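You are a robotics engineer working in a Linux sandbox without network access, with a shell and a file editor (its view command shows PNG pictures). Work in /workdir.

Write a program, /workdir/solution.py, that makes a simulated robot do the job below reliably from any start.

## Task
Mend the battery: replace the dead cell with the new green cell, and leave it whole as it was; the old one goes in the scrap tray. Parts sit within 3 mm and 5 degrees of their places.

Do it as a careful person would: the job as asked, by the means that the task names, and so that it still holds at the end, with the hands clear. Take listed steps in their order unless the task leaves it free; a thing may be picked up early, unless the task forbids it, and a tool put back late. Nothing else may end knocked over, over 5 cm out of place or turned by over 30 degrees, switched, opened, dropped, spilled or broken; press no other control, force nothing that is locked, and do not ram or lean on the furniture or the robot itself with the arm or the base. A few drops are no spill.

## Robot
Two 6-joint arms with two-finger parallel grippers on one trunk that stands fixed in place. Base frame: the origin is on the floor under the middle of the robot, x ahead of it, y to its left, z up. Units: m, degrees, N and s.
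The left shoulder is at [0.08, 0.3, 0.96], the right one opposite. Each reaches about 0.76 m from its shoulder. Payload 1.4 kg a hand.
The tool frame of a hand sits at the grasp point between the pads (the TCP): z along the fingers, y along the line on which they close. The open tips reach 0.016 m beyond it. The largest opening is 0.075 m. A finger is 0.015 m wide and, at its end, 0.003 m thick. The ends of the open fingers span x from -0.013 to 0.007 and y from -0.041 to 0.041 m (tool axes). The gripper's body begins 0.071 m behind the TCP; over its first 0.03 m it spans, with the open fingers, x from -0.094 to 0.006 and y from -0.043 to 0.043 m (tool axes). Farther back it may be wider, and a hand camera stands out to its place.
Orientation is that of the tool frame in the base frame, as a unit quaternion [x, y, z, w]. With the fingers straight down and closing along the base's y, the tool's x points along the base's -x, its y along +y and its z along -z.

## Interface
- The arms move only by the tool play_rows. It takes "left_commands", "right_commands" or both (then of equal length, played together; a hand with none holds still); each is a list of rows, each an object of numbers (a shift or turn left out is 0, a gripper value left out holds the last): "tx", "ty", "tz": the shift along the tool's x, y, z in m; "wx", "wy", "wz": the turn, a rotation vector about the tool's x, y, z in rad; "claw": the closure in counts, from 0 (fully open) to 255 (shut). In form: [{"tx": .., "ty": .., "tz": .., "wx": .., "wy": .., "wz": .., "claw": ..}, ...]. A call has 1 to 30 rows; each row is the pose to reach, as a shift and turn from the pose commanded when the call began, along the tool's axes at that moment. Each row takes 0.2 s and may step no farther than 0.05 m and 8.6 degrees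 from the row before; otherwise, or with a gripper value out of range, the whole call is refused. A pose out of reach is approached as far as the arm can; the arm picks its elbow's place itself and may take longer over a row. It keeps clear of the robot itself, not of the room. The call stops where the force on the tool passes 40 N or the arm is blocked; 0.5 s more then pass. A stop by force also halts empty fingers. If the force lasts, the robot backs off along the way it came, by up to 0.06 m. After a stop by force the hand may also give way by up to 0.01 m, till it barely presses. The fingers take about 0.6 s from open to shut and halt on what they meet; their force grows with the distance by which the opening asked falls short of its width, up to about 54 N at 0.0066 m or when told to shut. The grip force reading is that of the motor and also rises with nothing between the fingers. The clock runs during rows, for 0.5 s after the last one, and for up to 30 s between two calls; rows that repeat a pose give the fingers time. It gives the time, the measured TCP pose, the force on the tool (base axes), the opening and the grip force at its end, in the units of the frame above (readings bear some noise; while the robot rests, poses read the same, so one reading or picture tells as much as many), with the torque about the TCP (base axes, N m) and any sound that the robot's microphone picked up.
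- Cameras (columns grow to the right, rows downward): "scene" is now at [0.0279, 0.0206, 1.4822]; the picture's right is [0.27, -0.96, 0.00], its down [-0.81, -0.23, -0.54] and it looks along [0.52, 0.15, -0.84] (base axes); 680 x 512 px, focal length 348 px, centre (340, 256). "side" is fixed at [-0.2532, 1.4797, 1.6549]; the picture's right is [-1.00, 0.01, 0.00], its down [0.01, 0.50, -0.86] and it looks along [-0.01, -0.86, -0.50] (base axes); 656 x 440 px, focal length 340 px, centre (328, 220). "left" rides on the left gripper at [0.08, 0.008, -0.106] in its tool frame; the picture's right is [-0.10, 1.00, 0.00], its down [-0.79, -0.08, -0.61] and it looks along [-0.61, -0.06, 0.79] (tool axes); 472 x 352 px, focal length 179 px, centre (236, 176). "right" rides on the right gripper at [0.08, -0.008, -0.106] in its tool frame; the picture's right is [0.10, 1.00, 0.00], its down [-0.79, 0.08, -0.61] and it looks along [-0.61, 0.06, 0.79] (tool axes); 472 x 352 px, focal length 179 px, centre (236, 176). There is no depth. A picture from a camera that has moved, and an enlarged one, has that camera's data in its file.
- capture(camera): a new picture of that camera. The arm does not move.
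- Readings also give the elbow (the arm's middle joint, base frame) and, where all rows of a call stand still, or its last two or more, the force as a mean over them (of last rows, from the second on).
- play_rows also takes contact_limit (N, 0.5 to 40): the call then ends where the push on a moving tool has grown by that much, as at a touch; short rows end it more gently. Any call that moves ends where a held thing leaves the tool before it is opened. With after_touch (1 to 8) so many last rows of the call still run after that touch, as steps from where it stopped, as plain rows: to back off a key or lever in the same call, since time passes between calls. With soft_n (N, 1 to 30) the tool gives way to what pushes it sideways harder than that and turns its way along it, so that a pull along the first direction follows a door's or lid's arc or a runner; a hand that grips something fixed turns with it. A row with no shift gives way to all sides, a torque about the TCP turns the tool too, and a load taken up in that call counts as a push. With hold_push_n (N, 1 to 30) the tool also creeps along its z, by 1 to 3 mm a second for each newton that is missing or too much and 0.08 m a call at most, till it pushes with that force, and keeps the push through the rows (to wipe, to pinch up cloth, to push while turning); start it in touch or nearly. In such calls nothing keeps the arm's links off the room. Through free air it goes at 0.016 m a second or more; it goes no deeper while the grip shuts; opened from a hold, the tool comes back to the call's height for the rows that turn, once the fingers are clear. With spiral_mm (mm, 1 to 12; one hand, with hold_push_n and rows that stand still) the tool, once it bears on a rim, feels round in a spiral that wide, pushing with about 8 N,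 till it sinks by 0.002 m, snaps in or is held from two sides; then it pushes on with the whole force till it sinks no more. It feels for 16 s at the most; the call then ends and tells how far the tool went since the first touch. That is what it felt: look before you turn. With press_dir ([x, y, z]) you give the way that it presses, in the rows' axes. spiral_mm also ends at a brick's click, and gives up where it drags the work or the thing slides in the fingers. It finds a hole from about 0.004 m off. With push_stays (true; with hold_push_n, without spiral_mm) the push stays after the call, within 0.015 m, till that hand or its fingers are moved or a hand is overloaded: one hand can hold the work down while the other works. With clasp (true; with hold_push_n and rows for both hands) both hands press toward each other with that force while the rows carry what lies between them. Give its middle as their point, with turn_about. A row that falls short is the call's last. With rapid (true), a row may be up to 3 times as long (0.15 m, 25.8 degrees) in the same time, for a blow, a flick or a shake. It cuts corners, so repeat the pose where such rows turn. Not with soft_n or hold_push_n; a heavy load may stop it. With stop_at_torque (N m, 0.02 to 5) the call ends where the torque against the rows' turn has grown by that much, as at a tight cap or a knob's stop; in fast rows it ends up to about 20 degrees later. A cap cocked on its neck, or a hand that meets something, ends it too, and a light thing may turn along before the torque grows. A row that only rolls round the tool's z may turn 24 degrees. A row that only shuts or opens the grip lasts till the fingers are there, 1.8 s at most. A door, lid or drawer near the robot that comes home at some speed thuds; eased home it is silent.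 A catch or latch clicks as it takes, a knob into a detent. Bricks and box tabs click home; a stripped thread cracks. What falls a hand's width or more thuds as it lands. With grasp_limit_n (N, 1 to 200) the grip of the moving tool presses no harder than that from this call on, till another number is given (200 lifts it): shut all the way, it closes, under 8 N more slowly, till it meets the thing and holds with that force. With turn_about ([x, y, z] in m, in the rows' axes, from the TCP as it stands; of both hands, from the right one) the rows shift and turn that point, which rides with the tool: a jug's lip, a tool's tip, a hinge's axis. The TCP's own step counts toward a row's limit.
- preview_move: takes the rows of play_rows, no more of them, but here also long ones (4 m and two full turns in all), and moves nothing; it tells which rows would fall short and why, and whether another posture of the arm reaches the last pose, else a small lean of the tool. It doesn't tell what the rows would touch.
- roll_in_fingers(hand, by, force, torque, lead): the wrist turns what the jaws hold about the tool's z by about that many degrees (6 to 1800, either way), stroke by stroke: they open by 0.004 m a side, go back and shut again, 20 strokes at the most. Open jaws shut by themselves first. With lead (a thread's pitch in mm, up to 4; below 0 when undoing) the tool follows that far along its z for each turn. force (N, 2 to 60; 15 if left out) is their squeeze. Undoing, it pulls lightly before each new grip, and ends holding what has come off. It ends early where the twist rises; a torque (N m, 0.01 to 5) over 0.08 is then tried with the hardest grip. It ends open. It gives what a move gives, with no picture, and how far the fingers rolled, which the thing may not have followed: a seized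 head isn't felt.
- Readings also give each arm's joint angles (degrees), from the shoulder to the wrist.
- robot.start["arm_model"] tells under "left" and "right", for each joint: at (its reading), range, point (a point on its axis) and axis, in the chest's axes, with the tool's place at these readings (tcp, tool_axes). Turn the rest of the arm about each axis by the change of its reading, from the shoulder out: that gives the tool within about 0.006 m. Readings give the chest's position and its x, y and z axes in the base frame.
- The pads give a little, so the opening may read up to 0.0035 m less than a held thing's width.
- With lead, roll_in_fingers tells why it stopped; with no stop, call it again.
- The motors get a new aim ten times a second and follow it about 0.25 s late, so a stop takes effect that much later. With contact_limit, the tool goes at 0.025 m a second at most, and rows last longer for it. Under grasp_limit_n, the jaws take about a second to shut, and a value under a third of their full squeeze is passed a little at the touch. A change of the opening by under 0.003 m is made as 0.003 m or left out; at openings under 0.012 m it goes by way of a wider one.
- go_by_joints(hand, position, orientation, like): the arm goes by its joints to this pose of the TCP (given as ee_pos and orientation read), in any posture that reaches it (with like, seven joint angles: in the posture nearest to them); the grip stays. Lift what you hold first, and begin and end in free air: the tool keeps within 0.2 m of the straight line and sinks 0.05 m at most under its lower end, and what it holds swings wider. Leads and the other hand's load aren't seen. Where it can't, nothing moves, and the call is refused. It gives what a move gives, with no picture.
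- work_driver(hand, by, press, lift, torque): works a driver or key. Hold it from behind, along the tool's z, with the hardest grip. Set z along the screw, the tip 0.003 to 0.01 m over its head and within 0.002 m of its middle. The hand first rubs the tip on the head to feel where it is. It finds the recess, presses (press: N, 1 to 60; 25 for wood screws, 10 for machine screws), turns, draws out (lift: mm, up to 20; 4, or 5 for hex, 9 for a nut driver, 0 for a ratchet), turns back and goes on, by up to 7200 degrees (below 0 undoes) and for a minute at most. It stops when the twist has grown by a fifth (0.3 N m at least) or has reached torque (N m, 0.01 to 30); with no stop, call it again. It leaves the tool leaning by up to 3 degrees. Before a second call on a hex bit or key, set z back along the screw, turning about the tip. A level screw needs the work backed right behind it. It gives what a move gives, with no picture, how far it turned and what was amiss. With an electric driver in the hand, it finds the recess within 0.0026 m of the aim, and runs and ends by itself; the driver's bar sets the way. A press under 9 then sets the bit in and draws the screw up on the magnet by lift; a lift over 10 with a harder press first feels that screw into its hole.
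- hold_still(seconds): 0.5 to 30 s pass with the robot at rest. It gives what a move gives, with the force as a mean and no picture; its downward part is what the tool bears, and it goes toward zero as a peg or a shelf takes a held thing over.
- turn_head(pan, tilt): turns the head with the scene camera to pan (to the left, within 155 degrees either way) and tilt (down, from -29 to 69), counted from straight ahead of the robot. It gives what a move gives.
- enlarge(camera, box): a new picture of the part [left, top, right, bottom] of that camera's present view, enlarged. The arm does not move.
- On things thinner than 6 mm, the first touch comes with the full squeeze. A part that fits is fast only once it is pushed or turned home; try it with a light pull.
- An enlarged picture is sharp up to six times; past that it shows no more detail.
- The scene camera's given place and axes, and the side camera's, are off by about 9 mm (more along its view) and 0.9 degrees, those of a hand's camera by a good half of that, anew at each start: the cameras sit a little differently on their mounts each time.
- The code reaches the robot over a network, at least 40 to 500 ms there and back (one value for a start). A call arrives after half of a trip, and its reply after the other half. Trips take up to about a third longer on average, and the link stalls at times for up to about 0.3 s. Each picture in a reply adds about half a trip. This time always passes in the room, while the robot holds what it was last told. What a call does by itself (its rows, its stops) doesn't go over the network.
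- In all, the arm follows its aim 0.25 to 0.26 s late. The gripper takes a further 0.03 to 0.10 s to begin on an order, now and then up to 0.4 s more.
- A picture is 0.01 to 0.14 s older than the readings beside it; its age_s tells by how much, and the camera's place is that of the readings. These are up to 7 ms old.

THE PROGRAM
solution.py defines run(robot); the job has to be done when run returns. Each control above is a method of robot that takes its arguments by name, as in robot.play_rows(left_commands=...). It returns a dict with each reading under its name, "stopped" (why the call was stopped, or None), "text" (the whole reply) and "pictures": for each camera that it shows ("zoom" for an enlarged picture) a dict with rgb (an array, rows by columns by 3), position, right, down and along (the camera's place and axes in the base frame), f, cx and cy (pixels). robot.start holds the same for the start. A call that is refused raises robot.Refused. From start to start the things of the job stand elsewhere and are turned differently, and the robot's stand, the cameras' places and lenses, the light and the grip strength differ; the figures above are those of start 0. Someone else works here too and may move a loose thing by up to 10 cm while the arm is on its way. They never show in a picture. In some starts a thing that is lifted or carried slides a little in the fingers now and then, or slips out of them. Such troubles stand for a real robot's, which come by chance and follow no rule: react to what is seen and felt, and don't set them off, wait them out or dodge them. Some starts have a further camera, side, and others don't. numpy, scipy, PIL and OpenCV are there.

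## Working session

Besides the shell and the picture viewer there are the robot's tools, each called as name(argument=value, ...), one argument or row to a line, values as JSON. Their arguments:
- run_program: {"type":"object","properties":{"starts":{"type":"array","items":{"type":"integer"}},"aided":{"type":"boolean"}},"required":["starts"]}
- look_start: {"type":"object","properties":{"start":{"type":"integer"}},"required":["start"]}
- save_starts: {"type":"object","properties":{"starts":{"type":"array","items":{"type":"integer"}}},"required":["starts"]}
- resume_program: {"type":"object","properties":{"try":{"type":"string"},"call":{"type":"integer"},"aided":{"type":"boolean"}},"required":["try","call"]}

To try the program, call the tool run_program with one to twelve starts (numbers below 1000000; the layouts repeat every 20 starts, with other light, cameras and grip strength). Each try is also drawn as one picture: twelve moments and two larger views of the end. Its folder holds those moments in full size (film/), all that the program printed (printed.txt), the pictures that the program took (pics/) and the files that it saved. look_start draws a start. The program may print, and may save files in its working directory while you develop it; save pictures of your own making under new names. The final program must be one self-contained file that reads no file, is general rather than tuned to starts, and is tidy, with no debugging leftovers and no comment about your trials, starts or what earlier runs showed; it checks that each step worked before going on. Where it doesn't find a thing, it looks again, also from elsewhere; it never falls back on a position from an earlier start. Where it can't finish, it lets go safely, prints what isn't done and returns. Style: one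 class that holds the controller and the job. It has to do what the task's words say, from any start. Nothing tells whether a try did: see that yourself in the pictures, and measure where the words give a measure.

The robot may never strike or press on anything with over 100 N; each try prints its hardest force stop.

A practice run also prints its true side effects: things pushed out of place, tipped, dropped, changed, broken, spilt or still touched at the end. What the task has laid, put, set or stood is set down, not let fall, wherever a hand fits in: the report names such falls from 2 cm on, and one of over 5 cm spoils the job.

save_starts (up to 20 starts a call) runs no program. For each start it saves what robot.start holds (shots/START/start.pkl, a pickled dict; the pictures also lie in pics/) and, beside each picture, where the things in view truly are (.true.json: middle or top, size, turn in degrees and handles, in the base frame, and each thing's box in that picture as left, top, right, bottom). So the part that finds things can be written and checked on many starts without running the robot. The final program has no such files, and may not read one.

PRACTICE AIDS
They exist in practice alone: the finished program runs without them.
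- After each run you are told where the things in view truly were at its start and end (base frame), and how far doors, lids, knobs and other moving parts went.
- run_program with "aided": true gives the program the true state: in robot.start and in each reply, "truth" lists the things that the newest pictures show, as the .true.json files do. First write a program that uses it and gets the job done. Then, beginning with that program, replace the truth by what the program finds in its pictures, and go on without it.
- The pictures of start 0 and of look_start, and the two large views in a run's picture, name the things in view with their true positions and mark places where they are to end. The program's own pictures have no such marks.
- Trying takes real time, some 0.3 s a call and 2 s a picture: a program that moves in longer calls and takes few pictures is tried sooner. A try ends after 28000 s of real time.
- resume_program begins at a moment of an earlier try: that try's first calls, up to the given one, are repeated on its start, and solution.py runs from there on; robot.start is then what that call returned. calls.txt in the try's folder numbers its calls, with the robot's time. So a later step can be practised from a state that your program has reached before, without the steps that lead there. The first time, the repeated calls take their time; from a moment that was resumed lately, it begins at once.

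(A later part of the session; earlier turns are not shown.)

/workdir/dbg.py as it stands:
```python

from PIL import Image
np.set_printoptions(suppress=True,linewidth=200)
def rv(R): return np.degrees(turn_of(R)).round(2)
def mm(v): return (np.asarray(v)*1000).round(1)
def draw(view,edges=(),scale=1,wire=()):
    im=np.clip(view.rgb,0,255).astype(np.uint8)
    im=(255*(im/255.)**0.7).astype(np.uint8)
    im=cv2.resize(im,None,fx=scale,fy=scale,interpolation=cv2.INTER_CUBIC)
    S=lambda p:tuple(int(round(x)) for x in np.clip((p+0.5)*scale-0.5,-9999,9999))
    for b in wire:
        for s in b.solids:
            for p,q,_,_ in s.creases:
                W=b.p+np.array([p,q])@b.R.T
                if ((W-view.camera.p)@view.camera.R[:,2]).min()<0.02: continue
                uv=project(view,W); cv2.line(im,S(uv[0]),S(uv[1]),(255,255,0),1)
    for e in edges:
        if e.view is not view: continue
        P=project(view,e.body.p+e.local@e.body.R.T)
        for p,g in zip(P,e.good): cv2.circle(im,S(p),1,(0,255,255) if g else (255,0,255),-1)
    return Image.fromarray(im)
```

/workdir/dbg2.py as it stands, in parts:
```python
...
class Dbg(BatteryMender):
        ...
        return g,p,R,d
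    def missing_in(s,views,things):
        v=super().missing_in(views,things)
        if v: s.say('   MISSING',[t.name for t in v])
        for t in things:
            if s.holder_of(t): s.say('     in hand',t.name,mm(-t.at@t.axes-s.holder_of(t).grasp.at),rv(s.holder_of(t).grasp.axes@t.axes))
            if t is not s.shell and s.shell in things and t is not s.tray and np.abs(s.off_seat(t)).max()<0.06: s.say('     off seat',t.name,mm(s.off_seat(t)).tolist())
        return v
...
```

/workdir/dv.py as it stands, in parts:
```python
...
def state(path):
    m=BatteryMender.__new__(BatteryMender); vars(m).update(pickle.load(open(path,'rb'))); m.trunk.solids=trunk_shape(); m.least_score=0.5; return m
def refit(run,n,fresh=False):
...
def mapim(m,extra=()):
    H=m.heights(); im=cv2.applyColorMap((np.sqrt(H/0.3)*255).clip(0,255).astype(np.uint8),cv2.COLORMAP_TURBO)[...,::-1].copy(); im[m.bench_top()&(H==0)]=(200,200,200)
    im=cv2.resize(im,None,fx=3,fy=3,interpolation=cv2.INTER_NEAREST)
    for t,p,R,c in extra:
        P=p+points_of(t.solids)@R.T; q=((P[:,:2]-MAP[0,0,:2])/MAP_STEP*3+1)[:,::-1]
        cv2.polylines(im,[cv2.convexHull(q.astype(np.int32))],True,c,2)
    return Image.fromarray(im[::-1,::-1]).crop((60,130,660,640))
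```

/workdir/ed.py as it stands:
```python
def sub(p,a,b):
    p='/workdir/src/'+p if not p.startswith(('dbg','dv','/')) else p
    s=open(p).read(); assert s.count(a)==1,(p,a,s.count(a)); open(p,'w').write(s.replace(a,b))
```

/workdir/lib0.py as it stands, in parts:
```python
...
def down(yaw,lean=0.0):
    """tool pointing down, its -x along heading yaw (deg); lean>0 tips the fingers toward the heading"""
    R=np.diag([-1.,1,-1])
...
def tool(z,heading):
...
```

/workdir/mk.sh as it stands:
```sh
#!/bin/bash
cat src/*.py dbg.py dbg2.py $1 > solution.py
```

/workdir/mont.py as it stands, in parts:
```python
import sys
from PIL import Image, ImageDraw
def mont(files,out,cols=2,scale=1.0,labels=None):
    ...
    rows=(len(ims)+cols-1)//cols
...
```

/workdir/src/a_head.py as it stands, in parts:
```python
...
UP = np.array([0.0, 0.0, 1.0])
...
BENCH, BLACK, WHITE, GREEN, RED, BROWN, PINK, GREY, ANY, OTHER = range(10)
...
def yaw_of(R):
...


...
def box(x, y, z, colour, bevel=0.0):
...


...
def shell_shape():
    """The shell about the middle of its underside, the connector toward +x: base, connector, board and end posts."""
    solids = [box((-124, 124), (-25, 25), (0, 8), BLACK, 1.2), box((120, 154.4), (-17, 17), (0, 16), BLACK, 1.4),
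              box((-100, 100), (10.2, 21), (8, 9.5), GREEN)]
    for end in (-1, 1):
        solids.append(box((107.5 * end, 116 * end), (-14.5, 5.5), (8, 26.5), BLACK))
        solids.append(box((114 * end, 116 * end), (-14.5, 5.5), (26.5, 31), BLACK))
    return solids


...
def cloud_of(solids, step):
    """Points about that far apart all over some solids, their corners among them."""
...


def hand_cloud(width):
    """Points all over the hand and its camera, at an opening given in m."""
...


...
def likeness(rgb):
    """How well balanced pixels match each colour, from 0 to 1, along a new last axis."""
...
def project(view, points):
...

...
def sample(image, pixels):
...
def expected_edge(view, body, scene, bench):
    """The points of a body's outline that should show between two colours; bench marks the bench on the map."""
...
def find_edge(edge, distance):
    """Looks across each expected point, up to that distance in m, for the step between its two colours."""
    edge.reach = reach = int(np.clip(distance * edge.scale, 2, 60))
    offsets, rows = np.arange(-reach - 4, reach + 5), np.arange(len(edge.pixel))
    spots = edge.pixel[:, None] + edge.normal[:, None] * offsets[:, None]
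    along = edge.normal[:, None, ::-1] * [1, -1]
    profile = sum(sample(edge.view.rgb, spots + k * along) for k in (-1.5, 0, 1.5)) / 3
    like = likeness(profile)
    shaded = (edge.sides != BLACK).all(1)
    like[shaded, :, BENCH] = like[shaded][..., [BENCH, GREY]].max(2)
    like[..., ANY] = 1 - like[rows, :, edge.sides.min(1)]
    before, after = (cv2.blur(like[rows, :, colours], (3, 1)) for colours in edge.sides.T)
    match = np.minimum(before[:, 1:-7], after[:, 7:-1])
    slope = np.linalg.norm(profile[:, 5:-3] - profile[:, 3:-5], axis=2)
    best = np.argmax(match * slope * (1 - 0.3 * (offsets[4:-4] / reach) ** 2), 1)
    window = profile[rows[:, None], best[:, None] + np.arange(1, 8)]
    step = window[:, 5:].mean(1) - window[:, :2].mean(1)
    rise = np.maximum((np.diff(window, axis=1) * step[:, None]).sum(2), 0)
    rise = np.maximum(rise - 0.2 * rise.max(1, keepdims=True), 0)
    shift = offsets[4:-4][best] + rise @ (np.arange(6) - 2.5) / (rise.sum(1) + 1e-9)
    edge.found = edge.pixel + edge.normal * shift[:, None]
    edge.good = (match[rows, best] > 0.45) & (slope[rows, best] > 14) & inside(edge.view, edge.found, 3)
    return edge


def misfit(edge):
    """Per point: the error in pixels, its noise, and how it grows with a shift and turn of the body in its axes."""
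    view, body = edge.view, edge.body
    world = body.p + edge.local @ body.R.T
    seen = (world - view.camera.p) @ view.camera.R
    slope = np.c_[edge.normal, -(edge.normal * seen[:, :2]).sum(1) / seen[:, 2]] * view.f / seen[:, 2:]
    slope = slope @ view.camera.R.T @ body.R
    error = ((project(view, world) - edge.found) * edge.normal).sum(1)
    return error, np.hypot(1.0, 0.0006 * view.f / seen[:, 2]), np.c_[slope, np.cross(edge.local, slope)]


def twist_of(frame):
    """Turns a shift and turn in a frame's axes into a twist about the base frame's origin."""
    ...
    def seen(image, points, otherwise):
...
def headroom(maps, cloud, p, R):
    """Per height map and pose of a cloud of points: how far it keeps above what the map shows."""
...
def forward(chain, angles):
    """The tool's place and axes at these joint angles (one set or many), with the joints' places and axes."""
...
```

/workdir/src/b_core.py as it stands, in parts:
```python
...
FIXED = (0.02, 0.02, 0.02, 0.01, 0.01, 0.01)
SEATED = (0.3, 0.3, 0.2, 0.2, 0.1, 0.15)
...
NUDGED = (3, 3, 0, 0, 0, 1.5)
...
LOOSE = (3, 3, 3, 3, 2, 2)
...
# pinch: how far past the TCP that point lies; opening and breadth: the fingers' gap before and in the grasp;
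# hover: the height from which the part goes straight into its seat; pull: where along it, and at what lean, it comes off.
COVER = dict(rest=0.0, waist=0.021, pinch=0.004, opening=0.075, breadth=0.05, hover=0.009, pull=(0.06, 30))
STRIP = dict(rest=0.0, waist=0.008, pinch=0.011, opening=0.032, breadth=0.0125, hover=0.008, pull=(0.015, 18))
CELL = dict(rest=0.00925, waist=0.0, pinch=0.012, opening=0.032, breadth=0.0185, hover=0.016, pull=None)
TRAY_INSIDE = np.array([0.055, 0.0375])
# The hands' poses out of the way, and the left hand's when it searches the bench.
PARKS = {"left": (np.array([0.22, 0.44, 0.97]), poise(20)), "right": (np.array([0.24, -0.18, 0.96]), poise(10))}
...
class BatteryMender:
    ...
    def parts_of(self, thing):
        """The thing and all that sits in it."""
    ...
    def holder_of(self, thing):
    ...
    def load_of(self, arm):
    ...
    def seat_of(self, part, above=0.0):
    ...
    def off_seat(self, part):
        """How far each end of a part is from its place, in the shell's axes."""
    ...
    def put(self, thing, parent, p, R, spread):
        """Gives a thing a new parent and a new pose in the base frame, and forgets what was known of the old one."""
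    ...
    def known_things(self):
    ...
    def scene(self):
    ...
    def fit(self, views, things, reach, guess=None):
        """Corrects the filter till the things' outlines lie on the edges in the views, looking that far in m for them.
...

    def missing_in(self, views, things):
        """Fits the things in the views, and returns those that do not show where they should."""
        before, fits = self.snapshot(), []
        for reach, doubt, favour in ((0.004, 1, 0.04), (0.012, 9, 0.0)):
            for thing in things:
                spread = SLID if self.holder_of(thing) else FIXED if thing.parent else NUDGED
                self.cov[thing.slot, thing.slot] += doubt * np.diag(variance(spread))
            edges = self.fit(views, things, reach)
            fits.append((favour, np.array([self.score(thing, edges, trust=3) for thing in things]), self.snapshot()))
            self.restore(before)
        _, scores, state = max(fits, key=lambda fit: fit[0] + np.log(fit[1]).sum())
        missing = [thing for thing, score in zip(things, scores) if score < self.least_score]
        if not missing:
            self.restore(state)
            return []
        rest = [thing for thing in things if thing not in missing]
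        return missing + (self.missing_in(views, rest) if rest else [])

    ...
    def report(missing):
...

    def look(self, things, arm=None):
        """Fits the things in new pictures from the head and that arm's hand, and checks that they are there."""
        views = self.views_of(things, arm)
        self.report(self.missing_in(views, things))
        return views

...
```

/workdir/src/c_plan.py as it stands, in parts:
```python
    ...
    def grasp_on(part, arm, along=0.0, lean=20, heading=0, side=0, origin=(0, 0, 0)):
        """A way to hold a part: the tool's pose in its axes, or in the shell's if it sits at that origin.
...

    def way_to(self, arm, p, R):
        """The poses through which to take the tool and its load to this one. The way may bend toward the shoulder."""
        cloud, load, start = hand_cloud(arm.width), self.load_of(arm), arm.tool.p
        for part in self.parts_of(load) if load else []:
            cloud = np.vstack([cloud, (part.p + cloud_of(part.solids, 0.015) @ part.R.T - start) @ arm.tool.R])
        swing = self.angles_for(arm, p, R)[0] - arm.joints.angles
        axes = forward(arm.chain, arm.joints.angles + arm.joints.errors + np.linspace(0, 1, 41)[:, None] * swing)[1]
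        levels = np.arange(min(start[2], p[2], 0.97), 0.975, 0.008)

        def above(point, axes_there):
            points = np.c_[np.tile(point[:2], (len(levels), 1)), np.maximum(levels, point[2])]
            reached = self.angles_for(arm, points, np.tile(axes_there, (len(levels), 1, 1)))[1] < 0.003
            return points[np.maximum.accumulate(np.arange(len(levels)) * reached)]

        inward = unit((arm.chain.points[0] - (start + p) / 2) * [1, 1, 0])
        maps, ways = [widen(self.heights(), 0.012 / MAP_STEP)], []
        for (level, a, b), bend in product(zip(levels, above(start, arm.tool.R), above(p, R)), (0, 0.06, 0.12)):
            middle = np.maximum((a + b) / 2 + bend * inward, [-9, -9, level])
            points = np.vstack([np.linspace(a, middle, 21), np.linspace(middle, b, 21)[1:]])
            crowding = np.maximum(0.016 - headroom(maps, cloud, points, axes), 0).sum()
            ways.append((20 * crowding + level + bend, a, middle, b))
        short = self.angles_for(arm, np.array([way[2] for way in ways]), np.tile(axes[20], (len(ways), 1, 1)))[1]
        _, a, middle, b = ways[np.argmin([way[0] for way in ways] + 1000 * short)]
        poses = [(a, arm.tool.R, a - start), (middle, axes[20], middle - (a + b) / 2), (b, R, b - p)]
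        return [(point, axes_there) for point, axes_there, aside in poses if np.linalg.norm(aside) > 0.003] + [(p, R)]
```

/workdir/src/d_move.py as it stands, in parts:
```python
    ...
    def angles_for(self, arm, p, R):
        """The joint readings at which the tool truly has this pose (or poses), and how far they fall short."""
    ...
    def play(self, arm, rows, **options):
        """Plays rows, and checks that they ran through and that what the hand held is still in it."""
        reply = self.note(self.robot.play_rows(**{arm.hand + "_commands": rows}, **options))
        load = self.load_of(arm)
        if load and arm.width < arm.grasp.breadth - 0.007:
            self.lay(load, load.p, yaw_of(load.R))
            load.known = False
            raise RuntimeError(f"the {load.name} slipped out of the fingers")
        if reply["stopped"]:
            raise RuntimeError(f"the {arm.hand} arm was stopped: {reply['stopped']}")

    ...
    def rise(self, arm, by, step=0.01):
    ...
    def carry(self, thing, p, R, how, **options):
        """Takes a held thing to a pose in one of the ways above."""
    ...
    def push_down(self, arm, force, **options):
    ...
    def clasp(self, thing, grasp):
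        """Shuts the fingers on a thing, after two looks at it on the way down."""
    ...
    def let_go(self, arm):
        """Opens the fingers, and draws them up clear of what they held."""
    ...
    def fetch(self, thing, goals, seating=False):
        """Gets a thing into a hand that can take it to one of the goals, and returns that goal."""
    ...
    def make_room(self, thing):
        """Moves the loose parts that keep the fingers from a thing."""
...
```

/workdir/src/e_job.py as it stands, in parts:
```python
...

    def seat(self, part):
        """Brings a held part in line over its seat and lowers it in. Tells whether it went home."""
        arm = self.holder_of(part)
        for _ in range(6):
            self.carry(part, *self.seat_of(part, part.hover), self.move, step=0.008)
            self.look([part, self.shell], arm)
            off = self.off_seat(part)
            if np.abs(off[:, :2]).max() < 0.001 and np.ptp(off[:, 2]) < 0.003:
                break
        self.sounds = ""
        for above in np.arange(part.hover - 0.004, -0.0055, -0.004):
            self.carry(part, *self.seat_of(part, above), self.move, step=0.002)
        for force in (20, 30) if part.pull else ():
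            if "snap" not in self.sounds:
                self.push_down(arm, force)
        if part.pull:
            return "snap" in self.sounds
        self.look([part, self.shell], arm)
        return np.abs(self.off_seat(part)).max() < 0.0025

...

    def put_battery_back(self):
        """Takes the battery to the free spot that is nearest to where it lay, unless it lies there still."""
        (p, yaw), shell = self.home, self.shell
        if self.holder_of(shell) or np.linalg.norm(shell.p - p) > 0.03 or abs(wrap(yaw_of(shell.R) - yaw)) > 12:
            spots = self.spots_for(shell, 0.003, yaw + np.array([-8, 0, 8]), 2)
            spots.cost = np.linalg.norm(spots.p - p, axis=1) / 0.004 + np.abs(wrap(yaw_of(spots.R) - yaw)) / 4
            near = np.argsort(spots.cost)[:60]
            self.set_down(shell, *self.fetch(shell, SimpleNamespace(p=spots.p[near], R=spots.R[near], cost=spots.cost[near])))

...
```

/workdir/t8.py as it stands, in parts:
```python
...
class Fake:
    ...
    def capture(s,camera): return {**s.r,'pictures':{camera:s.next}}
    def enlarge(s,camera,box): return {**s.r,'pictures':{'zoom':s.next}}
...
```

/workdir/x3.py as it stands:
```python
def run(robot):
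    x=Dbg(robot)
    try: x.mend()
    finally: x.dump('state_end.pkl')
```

View /workdir/v/a.png

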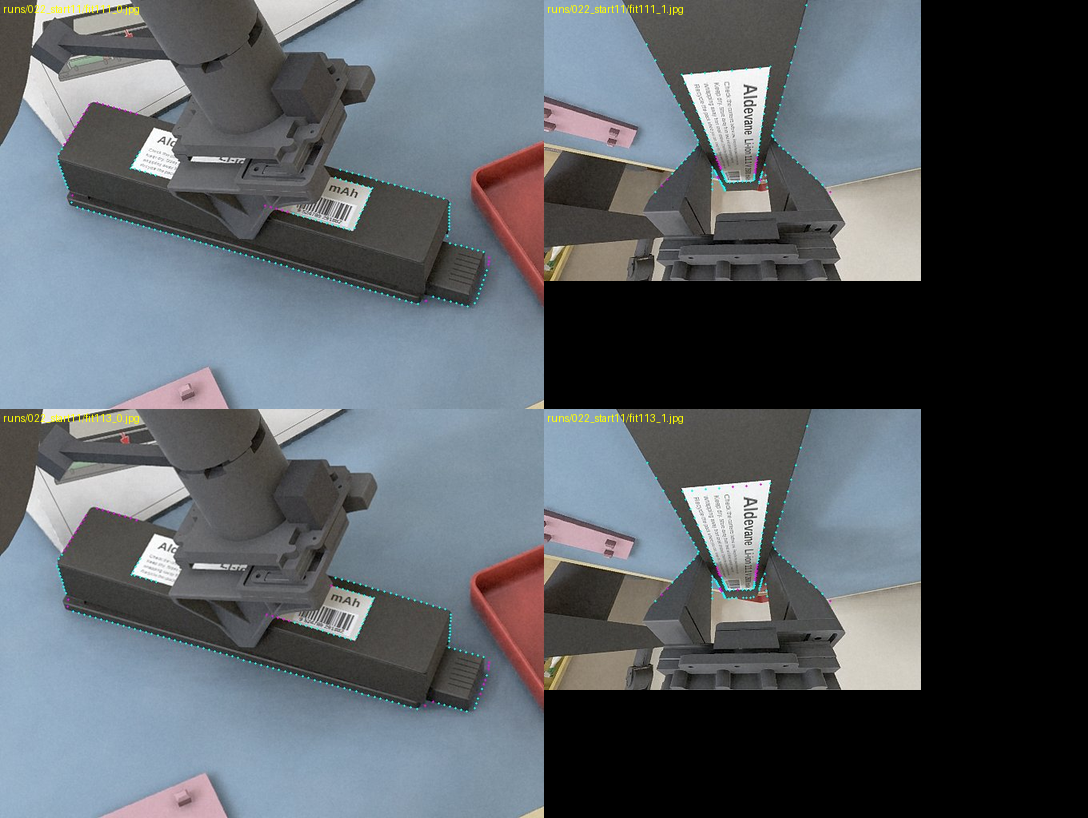

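```bash
cd /workdir && awk '$2>339 && $2<354' runs/022_start11/calls.txt | tr '\n' ';'; cat > solution.py <<'E'
def run(robot):
    r=robot.capture(camera='scene')
    for t in r['truth']:
        if any(k in t['name'] for k in ('shell','cover','strip','green cell')): print({k:v for k,v in t.items() if k not in('box',)})
    p=robot.enlarge(camera='scene',box=[250,170,450,320])
E
python - <<'E'
from dv import *
m,views,things,reach,guess=refit('runs/022_start11',111); m.fit(views,things,0.004)
print(mm(m.shell.p),yaw_of(m.shell.R),mm(m.cover.p),rv(m.cover.R.T@m.shell.R),mm(m.off_seat(m.cover)))
link=np.linalg.solve(twist_of(m.cover),m.cover.J-m.shell.J); print('sd rel',mm(np.sqrt(np.diag(link@m.cov@link.T))))
E
```

```text
243 339.9 s play_rows;244 340.1 s enlarge;245 340.4 s capture;246 342.2 s play_rows;247 342.4 s enlarge;248 342.6 s capture;249 344.8 s play_rows;250 346.2 s play_rows;251 347.8 s play_rows;252 350.0 s play_rows;253 352.3 s play_rows;254 353.4 s play_rows;255 353.6 s enlarge;256 353.9 s capture;[505.2 298.  740. ] -90.36812716565646 [505.1 297.3 756.5] [-0.27 -0.13  0.39] [[ 0.7  0.7  8.8]
 [ 0.7 -1.   8.2]]
sd rel [0.6 0.6 0.7 7.3 4.6 3.7]
```

resume_program(
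  try="022_start11",
  call=248,
  aided=true,
)

```text
start 11: the program ran to its end; ended at 343 s after 2 calls; force stops 0; side effects: pack cover is still touched; picture: runs/023_start11/film.png
truly, at the start (base frame, m): battery shell middle [0.577, 0.253, 0.755], turned -53.0 degrees; green cell middle [0.421, 0.158, 0.749], turned -71.0 degrees; black battery cover middle [0.568, 0.265, 0.766], turned -53.0 degrees; scrap tray top [0.55, 0.103, 0.744], turned 46.0 degrees; cradle middle [0.334, 0.299, 0.747], turned -45.0 degrees; blue bumper middle [0.212, 0.404, 0.747], turned -45.0 degrees; red controller card middle [0.294, 0.502, 0.786], turned -45.0 degrees; red bumper middle [0.18, 0.437, 0.747], turned -45.0 degrees; scrap tray middle [0.55, 0.103, 0.752], turned 46.0 degrees; white dust filter middle [0.253, 0.543, 0.79], turned -45.0 degrees; yellow bumper middle [0.147, 0.47, 0.747], turned -45.0 degrees; fan rack middle [0.253, 0.543, 0.75], turned -45.0 degrees; green bumper middle [0.115, 0.502, 0.747], turned -45.0 degrees; case fan middle [0.215, 0.581, 0.781], turned -45.0 degrees
truly, at the end (base frame, m): battery shell middle [0.495, 0.286, 0.755], turned -90.0 degrees; green cell middle [0.49, 0.301, 0.757], turned -90.0 degrees; black battery cover middle [0.495, 0.298, 0.774], turned -91.0 degrees; dead cell middle [0.551, 0.102, 0.753], turned -165.0 degrees; scrap tray top [0.55, 0.103, 0.744], turned 46.0 degrees; cradle middle [0.334, 0.299, 0.747], turned -45.0 degrees; scrap tray middle [0.55, 0.103, 0.752], turned 46.0 degrees; leaflet middle [0.733, 0.401, 0.873], turned -33.0 degrees; red controller card middle [0.294, 0.502, 0.786], turned -45.0 degrees; blue bumper middle [0.212, 0.404, 0.747],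 turned -45.0 degrees; white dust filter middle [0.253, 0.543, 0.79], turned -45.0 degrees; fan rack middle [0.253, 0.543, 0.75], turned -45.0 degrees; red bumper middle [0.18, 0.437, 0.747], turned -45.0 degrees; yellow bumper middle [0.147, 0.47, 0.747], turned -45.0 degrees; case fan middle [0.215, 0.581, 0.781], turned -45.0 degrees; green bumper middle [0.115, 0.502, 0.747], turned -45.0 degrees
{'name': 'battery shell', 'centre': [0.495, 0.286, 0.755], 'size': [0.278, 0.05, 0.031], 'yaw': -90.0, 'tilt': 0, 'foot_top_z': [0.74, 0.771]}
{'name': 'green cell', 'centre': [0.49, 0.301, 0.757], 'size': [0.065, 0.018, 0.018], 'yaw': -90.0, 'tilt': 8, 'foot_top_z': [0.747, 0.767]}
{'name': 'black battery cover', 'centre': [0.495, 0.298, 0.774], 'size': [0.248, 0.05, 0.036], 'yaw': -91.0, 'tilt': 1, 'foot_top_z': [0.756, 0.792]}
```

```bash
cd /workdir && cat > t19.py <<'E'
from dv import *
ims=[]
for n in (105,107):
    m,views,things,reach,guess=refit('runs/022_start11',n); p0=m.shell.p.copy(); e=m.fit(views,things,reach); print(mm((m.shell.p-p0)@m.shell.R), mm(m.off_seat(m.cover)))
    v=views[0]
    for c in ([0.14,0,0.008],[-0.115,0,0.015]):
        u=project(v,m.shell.p+m.shell.R@c)*4
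        v2=SimpleNamespace(**vars(v)); im=draw(v,e,4); a=np.array(im).astype(float); im=Image.fromarray((255*(a/255)**0.7).astype(np.uint8))
        ims.append(im.crop((u[0]-280,u[1]-230,u[0]+280,u[1]+230)))
mont(ims,'v/a.png',2,1)
E
python t19.py
```

```text
[ 0.2 -0.2  0. ] [[-0.3 -0.3 41.1]
 [-0.3  0.  41.1]]
[ 3.1  0.  -0. ] [[-2.8  0.4  8.7]
 [-2.8  0.9  8.7]]
```

View /workdir/v/a.png

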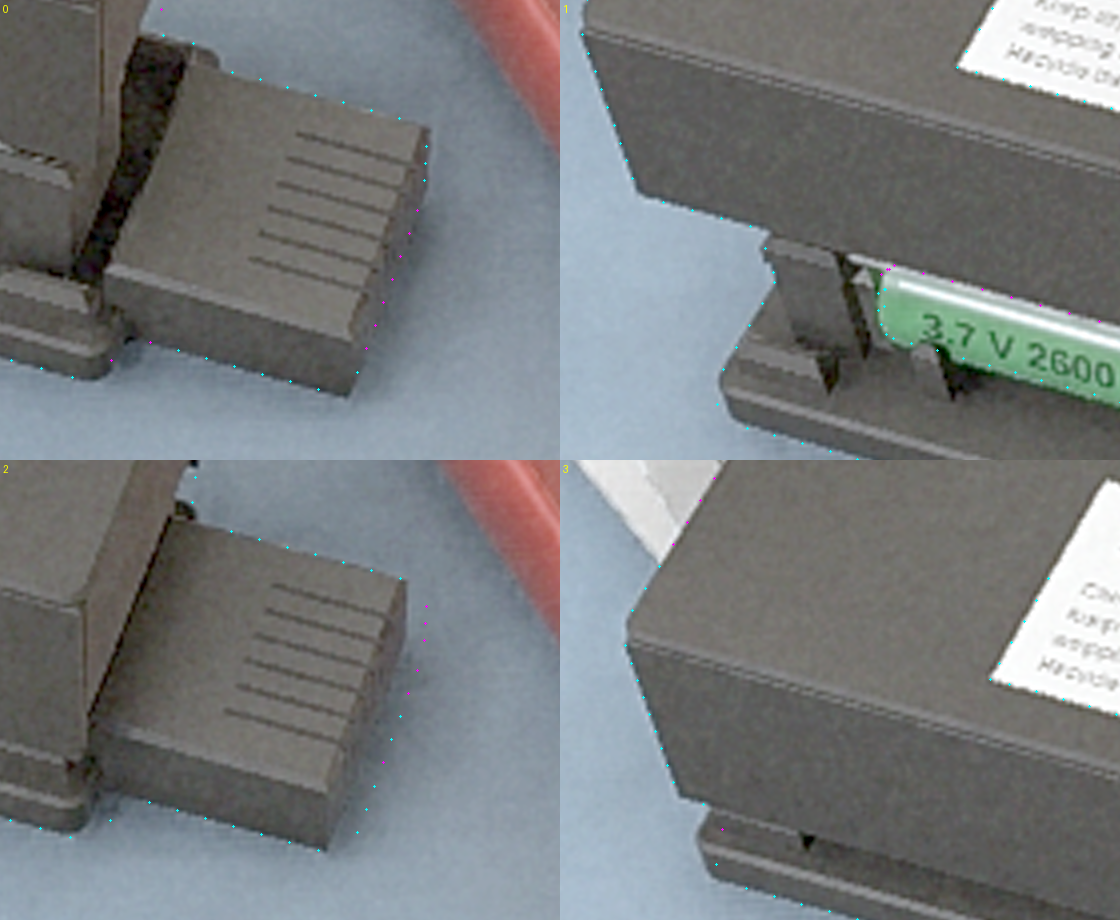

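```bash
cd /workdir && cat > t20.py <<'E'
from dv import *
m,views,things,reach,guess=refit('runs/022_start11',107)
v=views[0]; e=find_edge(expected_edge(v,m.shell,m.scene(),m.bench),0.004); print(e.scale,e.reach)
idx=np.flatnonzero(e.local[:,0]>0.153)
for i in idx[[4,6]]:
    off=np.arange(-8,11); s=e.pixel[i]+e.normal[i]*off[:,None]; al=e.normal[i,::-1]*[1,-1]
    pr=sum(sample(v.rgb,s+k*al) for k in (-1.5,0,1.5))/3; L=likeness(pr)
    print(mm(e.local[i]),e.sides[i],'found',((e.found[i]-e.pixel[i])@e.normal[i]).round(1))
    print(pr.round().astype(int).T); print(L[:,[BENCH,BLACK,GREY]].T.round(1))
E
python t20.py
```

```text
1874.4175911458226 7
[154.4  -1.9   1.2] [1 0] found 6.4
[[45 49 41 38 34 33 28 31 31 31 30 32 33 36 40 42 45 50 53]
 [44 47 39 36 33 32 28 30 32 35 35 38 40 43 48 51 53 58 61]
 [40 46 36 34 31 33 28 31 34 38 39 42 44 49 54 57 61 67 71]]
[[0.  0.  0.  0.  0.  0.  0.  0.  0.  0.  0.  0.  0.  0.  0.2 0.4 0.6 0.9 1. ]
 [1.  1.  1.  1.  1.  1.  1.  1.  1.  1.  0.9 0.9 0.8 0.8 0.8 0.7 0.8 0.8 0.8]
 [1.  1.  1.  1.  1.  1.  1.  1.  1.  1.  0.9 0.9 0.8 0.8 0.8 0.7 0.8 0.8 0.8]]
[154.4  -9.3   1.2] [1 0] found 5.4
[[41 42 38 38 34 36 36 34 34 29 31 33 36 41 44 49 52 55 59]
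 [40 42 38 38 35 37 37 35 36 33 37 39 44 49 53 58 62 65 69]
 [40 42 36 35 32 37 37 37 38 36 41 44 48 54 60 67 71 74 80]]
[[0.  0.  0.  0.  0.  0.  0.  0.  0.  0.  0.  0.  0.  0.2 0.5 0.9 1.  1.  1. ]
 [1.  1.  1.  1.  1.  1.  1.  1.  1.  1.  0.9 0.8 0.8 0.9 0.8 0.8 0.8 0.8 0.7]
 [1.  1.  1.  1.  1.  1.  1.  1.  1.  1.  0.9 0.8 0.8 0.9 0.8 0.8 0.8 0.8 0.7]]
```

```bash
cd /workdir && python - <<'E'
from ed import sub
sub('a_head.py',"""    edge.good = (match[rows, best] > 0.45)""","""    edge.sharp = slope[rows, best] / (np.linalg.norm(window[:, 6] - window[:, 0], axis=1) + 1e-9)
    edge.slope = slope[rows, best]
    edge.good = (match[rows, best] > 0.45)""")
E
cat > t21.py <<'E'
from dv import *
import random
random.seed(1); D=[]
for run in sorted(glob.glob('runs/022_*')):
    F=sorted(glob.glob(run+'/fit*.pkl'))
    for f in random.sample(F[12:],5):
        m,views,things,reach,guess=refit(run,int(f[-7:-4]))
        m.fit(views,things,reach,guess)
        for v in views:
            for b in m.known_things():
                if b not in things and b.parent not in things: continue
                e=expected_edge(v,b,m.scene(),m.bench)
                if not len(e.pixel): continue
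                e=find_edge(e,0.004); err,noise,_=misfit(e); g=e.good
                D.append(np.c_[e.sharp,e.slope,err/noise,(e.sides==BLACK).any(1),np.full(len(g),v.camera.p[2]>1.3)][g])
D=np.vstack(D)
for cam in (1,0):
  for blk in (1,0):
    d=D[(D[:,3]==blk)&(D[:,4]==cam)]; print('scene' if cam else 'hand','black' if blk else 'other',len(d))
    for name,col,bins in (('sharp',0,(0,.35,.4,.45,.5,.6,.7,9)),('slope',1,(14,20,30,45,70,999))):
        print('  ',name,' '.join(f"<{b}:{100*k.mean():.0f}%/{100*(np.abs(d[k,2])>1.5).mean():.0f}" for a,b in zip(bins,bins[1:]) for k in [(d[:,col]>=a)&(d[:,col]<b)] if k.any()))
E
python t21.py
```

```text
scene black 6250
   sharp <0.35:0%/75 <0.4:0%/50 <0.45:1%/45 <0.5:1%/39 <0.6:2%/29 <0.7:4%/21 <9:92%/2
   slope <20:2%/31 <30:3%/24 <45:6%/20 <70:14%/7 <999:76%/1
scene other 3153
   sharp <0.35:0%/67 <0.4:0%/25 <0.45:1%/23 <0.5:3%/25 <0.6:19%/16 <0.7:26%/3 <9:51%/8
   slope <20:1%/35 <30:5%/19 <45:18%/8 <70:29%/8 <999:47%/8
hand black 3756
   sharp <0.35:0%/64 <0.4:0%/33 <0.45:1%/13 <0.5:1%/18 <0.6:7%/7 <0.7:15%/4 <9:74%/2
   slope <20:1%/19 <30:3%/10 <45:7%/11 <70:13%/4 <999:76%/2
hand other 1141
   sharp <0.35:0%/33 <0.4:1%/50 <0.45:2%/14 <0.5:4%/5 <0.6:16%/11 <0.7:22%/5 <9:55%/6
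   slope <20:2%/8 <30:6%/22 <45:13%/14 <70:25%/6 <999:54%/4
```

```bash
cd /workdir && cat > solution.py <<'E'
import numpy as np
from scipy.spatial.transform import Rotation as Rot
def run(robot):
    R=Rot.from_quat(robot.start['left_orientation']).as_matrix()
    r=robot.play_rows(left_commands=[{}]*8,hold_push_n=25,spiral_mm=4,press_dir=(-R[2]).tolist())
    print(r['text'][:700]); print(r.get('heard'),r['stopped'])
    for t in r['truth']:
        if any(k in t['name'] for k in ('shell','cover')): print(t['name'],t['centre'],t['yaw'],t['tilt'])
E
```

```text
(no output)
```

resume_program(
  try="022_start11",
  call=252,
  aided=true,
)

```text
start 11: the program ran to its end; ended at 360 s after 1 calls; force stops 0; side effects: pack cover is still touched; picture: runs/024_start11/film.png
truly, at the start (base frame, m): battery shell middle [0.577, 0.253, 0.755], turned -53.0 degrees; green cell middle [0.421, 0.158, 0.749], turned -71.0 degrees; black battery cover middle [0.568, 0.265, 0.766], turned -53.0 degrees; scrap tray top [0.55, 0.103, 0.744], turned 46.0 degrees; cradle middle [0.334, 0.299, 0.747], turned -45.0 degrees; blue bumper middle [0.212, 0.404, 0.747], turned -45.0 degrees; red controller card middle [0.294, 0.502, 0.786], turned -45.0 degrees; red bumper middle [0.18, 0.437, 0.747], turned -45.0 degrees; scrap tray middle [0.55, 0.103, 0.752], turned 46.0 degrees; white dust filter middle [0.253, 0.543, 0.79], turned -45.0 degrees; yellow bumper middle [0.147, 0.47, 0.747], turned -45.0 degrees; fan rack middle [0.253, 0.543, 0.75], turned -45.0 degrees; green bumper middle [0.115, 0.502, 0.747], turned -45.0 degrees; case fan middle [0.215, 0.581, 0.781], turned -45.0 degrees
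truly, at the end (base frame, m): battery shell middle [0.495, 0.284, 0.756], turned -90.0 degrees; black battery cover middle [0.495, 0.299, 0.766], turned -90.0 degrees; dead cell middle [0.551, 0.102, 0.753], turned -165.0 degrees; scrap tray top [0.55, 0.103, 0.744], turned 46.0 degrees; cradle middle [0.334, 0.299, 0.747], turned -45.0 degrees; scrap tray middle [0.55, 0.103, 0.752], turned 46.0 degrees; leaflet middle [0.733, 0.401, 0.873], turned -33.0 degrees; red controller card middle [0.294, 0.502, 0.786], turned -45.0 degrees; blue bumper middle [0.212, 0.404, 0.747], turned -45.0 degrees; fan rack middle [0.253, 0.543, 0.75], turned -45.0 degrees; white dust filter middle [0.253, 0.543, 0.79], turned -45.0 degrees; red bumper middle [0.18, 0.437, 0.747], turned -45.0 degrees; yellow bumper middle [0.147, 0.47, 0.747], turned -45.0 degrees; case fan middle [0.215, 0.581, 0.781], turned -45.0 degrees; green bumper middle [0.115, 0.502, 0.747], turned -45.0 degrees
t: 359.7
left_ee_pos: [0.496, 0.2972, 0.7685]
left_orientation: [0.69, 0.69, -0.174, 0.132]
left_force: [-3.0, -0.9, 1.8]
left_mean force: [-0.44, 0.03, 9.47]
left_moment: [0.22, -0.15, 0.04]
left_width: 0.0491
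left_grasp_force: 51.0
left_joint angles: [-3.5, 51.9, 0.0, 78.2, 55.3, 65.3, -94.8]
left_elbow: [0.287, 0.314, 1.123]
right_ee_pos: [0.2334, -0.1734, 0.9629]
right_orientation: [-0.078, 0.997, -0.011, 0.006]
right_force: [-0.2, -0.4, -0.2]
right_mean force: [-0.08, -0.02, -0.08]
right_moment: [-0.01, -0.04, 0.02]
right_width: 0.0
right_grasp_force: 39.2
right_joint angles: [32.6, -3.7, 0.0, 112.0, 71.7, 91.5, 23.6]
right_elbow: [0.0631, -0.2978, 1.2231]
left joints allow a turn about
snap stopped in row 8 (left hand): it sank and bears again, or is held from two sides; the commanded pose is now the measured one
battery shell [0.495, 0.284, 0.756] -90.0 0
black battery cover [0.495, 0.299, 0.766] -90.0 0
```

```bash
cd /workdir && python - <<'E'
from ed import sub
sub('a_head.py',"""    edge.sharp = slope[rows, best] / (np.linalg.norm(window[:, 6] - window[:, 0], axis=1) + 1e-9)
    edge.slope = slope[rows, best]
""","""    sharpness = slope[rows, best] / (np.linalg.norm(window[:, 6] - window[:, 0], axis=1) + 1e-9)
    edge.blur = np.clip(1 + (0.58 - sharpness) / 0.03, 1, 6)
""")
sub('a_head.py','''    """Looks across each expected point, up to that distance in m, for the step between its two colours."""
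''','''    """Looks across each expected point, up to that distance in m, for the step between its two colours.

    A soft step may be a shadow's, so its place counts for less.
    """
''')
sub('a_head.py',"np.hypot(1.0, 0.0006 * view.f / seen[:, 2])","np.hypot(edge.blur, 0.0006 * view.f / seen[:, 2])")
sub('a_head.py',"box((120, 154.4)","box((120, 154)")
sub('b_core.py','''    def missing_in(self, views, things):
        """Fits the things in the views, and returns those that do not show where they should."""
''','''    def missing_in(self, views, things, untouched=None):
        """Fits the things in the views, and returns those that do not show where they should."""
''')
sub('b_core.py',"else FIXED if thing.parent else NUDGED","else FIXED if thing.parent or thing is untouched else NUDGED")
sub('b_core.py',"(self.missing_in(views, rest) if rest","(self.missing_in(views, rest, untouched) if rest")
sub('b_core.py',"def look(self, things, arm=None):","def look(self, things, arm=None, untouched=None):")
sub('b_core.py',"self.report(self.missing_in(views, things))\n        return views","self.report(self.missing_in(views, things, untouched))\n        return views")
sub('dbg2.py',"def missing_in(s,views,things):\n        v=super().missing_in(views,things)","def missing_in(s,views,things,u=None):\n        v=super().missing_in(views,things,u)")
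sub('d_move.py','''        if reply["stopped"]:
''','''        if reply["stopped"] and not options.get("spiral_mm"):
''')
s=open('src/e_job.py').read()
a=s.index('    def seat(self'); b=s.index('    def put_battery_back')
s=s[:a]+'''    def sits(self, part, arm):
        """Looks whether a part lies down in its seat."""
        self.look([part, self.shell], arm)
        return (np.abs(self.off_seat(part)) < (0.004, 0.003, 0.0025)).all()

    def seat(self, part):
        """Brings a held part in line over its seat, lowers it and presses it in. Tells whether it went home."""
        arm, self.sounds = self.holder_of(part), ""
        self.look([part, self.shell], arm)
        for _ in range(6):
            self.carry(part, *self.seat_of(part, part.hover), self.move, step=0.008)
            self.look([part, self.shell], arm, untouched=self.shell)
            off = self.off_seat(part)
            if np.abs(off[:, :2]).max() < 0.001 and np.ptp(off[:, 2]) < 0.003:
                break
        for above in np.arange(part.hover - 0.004, -0.0055, -0.004):
            self.carry(part, *self.seat_of(part, above), self.move, step=0.002)
        for push in part.pushes + [None]:
            if "snap" in self.sounds if part.pull else self.sits(part, arm):
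                return True
            if push:
                self.push_down(arm, **push)
        self.rise(arm, 0.01, step=0.003)
        self.carry(part, *self.seat_of(part, 0.04), self.move, step=0.008)
        return False

    def put_in(self, part):
        """Puts a part into its seat; the strip and the cover have to snap home."""
        if not part.fast:
            self.make_room(part)
            p, R = self.seat_of(part)
            self.fetch(part, SimpleNamespace(p=p[None], R=R[None], cost=np.zeros(1)), seating=True)
            arm = self.holder_of(part)
            self.carry(part, *self.seat_of(part, 0.04), self.travel)
            if not any(self.seat(part) for _ in range(3)):
                raise RuntimeError(f"the {part.name} does not go home")
            self.put(part, self.shell, *self.seat_of(part), LOOSE)
            part.fast = bool(part.pull)
        else:
            arm = self.left
            self.clasp(part, self.grasp_on(part, arm))
            self.push_down(arm, 30)
        self.let_go(arm)
        if not self.sits(part, arm):
            raise RuntimeError(f"the {part.name} does not sit in its place")
        self.put(part, self.shell, *self.seat_of(part), SEATED)

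'''+s[b:]
open('src/e_job.py','w').write(s)
sub('b_core.py','''# hover: the height from which the part goes straight into its seat; pull: where along it, and at what lean, it comes off.
COVER = dict(rest=0.0, waist=0.021, pinch=0.004, opening=0.075, breadth=0.05, hover=0.009, pull=(0.06, 30))
STRIP = dict(rest=0.0, waist=0.008, pinch=0.011, opening=0.032, breadth=0.0125, hover=0.008, pull=(0.015, 18))
CELL = dict(rest=0.00925, waist=0.0, pinch=0.012, opening=0.032, breadth=0.0185, hover=0.016, pull=None)
''','''# hover: the height from which the part goes straight into its seat; pushes: what to try in turn till it is home;
# pull: where along it, and at what lean, it comes out of its catches.
FIRM = [dict(force=20), dict(force=25, spiral_mm=4), dict(force=30)]
LIGHT = [dict(force=8, spiral_mm=3)]
COVER = dict(rest=0.0, waist=0.021, pinch=0.004, opening=0.075, breadth=0.05, hover=0.009, pushes=FIRM, pull=(0.06, 30))
STRIP = dict(rest=0.0, waist=0.008, pinch=0.011, opening=0.032, breadth=0.0125, hover=0.008, pushes=FIRM, pull=(0.015, 18))
CELL = dict(rest=0.00925, waist=0.0, pinch=0.012, opening=0.032, breadth=0.0185, hover=0.016, pushes=LIGHT, pull=None)
''')
s=open('src/c_plan.py').read()
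a=s.index('    def way_to(self')
s=s[:a]+'''    def way_to(self, arm, p, R):
        """The poses through which to take the tool and its load to this one: up, across and down.

        The way across may bend, and the turn may come early or late. A load is kept as low as it can be.
        """
        cloud, load, start = hand_cloud(arm.width), self.load_of(arm), arm.tool.p
        for part in self.parts_of(load) if load else []:
            cloud = np.vstack([cloud, (part.p + cloud_of(part.solids, 0.015) @ part.R.T - start) @ arm.tool.R])
        swing = self.angles_for(arm, p, R)[0] - arm.joints.angles
        axes = forward(arm.chain, arm.joints.angles + arm.joints.errors + np.linspace(0, 1, 41)[:, None] * swing)[1]
        levels = np.arange(min(start[2], p[2], 0.97), 0.975, 0.008)

        def above(point, axes_there):
            points = np.c_[np.tile(point[:2], (len(levels), 1)), np.maximum(levels, point[2])]
            reached = self.angles_for(arm, points, np.tile(axes_there, (len(levels), 1, 1)))[1] < 0.003
            return points[np.maximum.accumulate(np.arange(len(levels)) * reached)]

        def legs(*corners):
            return np.concatenate([np.linspace(*corners[:2], 21), np.linspace(*corners[1:], 21)[1:]])

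        a, b, maps, ways = above(start, arm.tool.R), above(p, R), self.maps([])[1:3], []
        for x, y, turned in product((0, -0.07, 0.07), (0, -0.07, 0.07), (20, 4, 36)):
            middle = np.maximum((a + b) / 2 + (x, y, 0), np.outer(levels, UP) - (9, 9, 0))
            points = legs(a, middle, b)
            close, wide = headroom(maps, cloud, points[:, 0] * (1, 1, 0), axes[legs(0, turned, 40).round().astype(int)])
            room = np.r_[close[:3], wide[3:-3], close[-3:]][:, None] + points[..., 2]
            cost = (20 * np.maximum(0.016 - room, 0).sum(0) + levels * (2 if load else 0.5) + np.hypot(x, y) / 2
                    + abs(turned - 20) / 1000 + 1000 * self.angles_for(arm, middle, np.tile(axes[turned], (len(a), 1, 1)))[1])
            ways.append((cost.min(), cost.argmin(), middle[cost.argmin()], turned))
        _, i, middle, turned = min(ways, key=lambda way: way[0])
        poses = [(a[i], arm.tool.R, a[i] - start), (middle, axes[turned], np.r_[middle - (a[i] + b[i]) / 2, turned - 20]),
                 (b[i], R, b[i] - p)]
        return [(point, axes_there) for point, axes_there, aside in poses if np.linalg.norm(aside) > 0.003] + [(p, R)]
'''
open('src/c_plan.py','w').write(s)
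E
python t19.py; cat > t18.py <<'E'
from dv import *
for s in (10,18):
    m=state(f'runs/021_start{s}/state_end.pkl'); t=time.time()
    print(mm(m.left.tool.p),[mm(p).tolist() for p,R in m.way_to(m.left,*PARKS['left'])],time.time()-t)
m,views,things,reach,guess=refit('runs/022_start11',103); p,R=m.seat_of(m.cover,0.04); ax=R@m.cover.axes.T; t=time.time()
print(mm(m.left.tool.p),yaw_of(m.left.tool.R),[(mm(p).tolist(),yaw_of(R).round()) for p,R in m.way_to(m.left,p-ax@m.cover.at,ax)],time.time()-t)
mapim(m,[(m.cover,m.cover.p,m.cover.R,(255,255,255))]).save('v/a.png')
E
python t18.py
```

```text
[ 0.2 -0.2  0. ] [[-0.3 -0.3 41.1]
 [-0.3  0.1 41.1]]
[ 0.6  0.1 -0. ] [[-0.2  0.4  8.7]
 [-0.2  0.9  8.7]]
[527.9 227.7 820.5] [[527.9, 227.7, 852.5], [373.9, 333.9, 911.3], [220.0, 440.0, 970.0]] 0.09487605094909668
[587.9 187.9 810.4] [[587.9, 187.9, 914.4], [404.0, 313.9, 970.4], [220.0, 440.0, 970.0]] 0.09826302528381348
[460.1 528.1 782.1] -134.67174751461988 [([460.1, 528.1, 894.1], np.float64(-135.0)), ([412.7, 344.7, 894.1], np.float64(-149.0)), ([505.2, 301.3, 894.1], np.float64(90.0)), ([505.2, 301.3, 812.4], np.float64(90.0))] 0.18500065803527832
```

View /workdir/v/a.png

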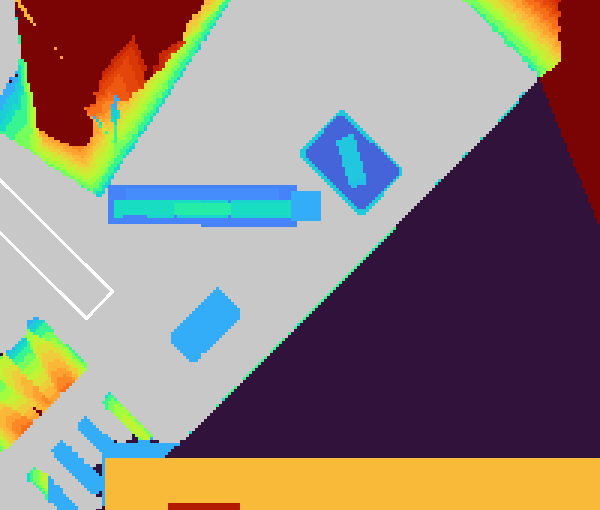

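```bash
cd /workdir && ./mk.sh x3.py && python -c "import ast;ast.parse(open('solution.py').read())" && cp -r src src_v2
```

```text
(no output)
```

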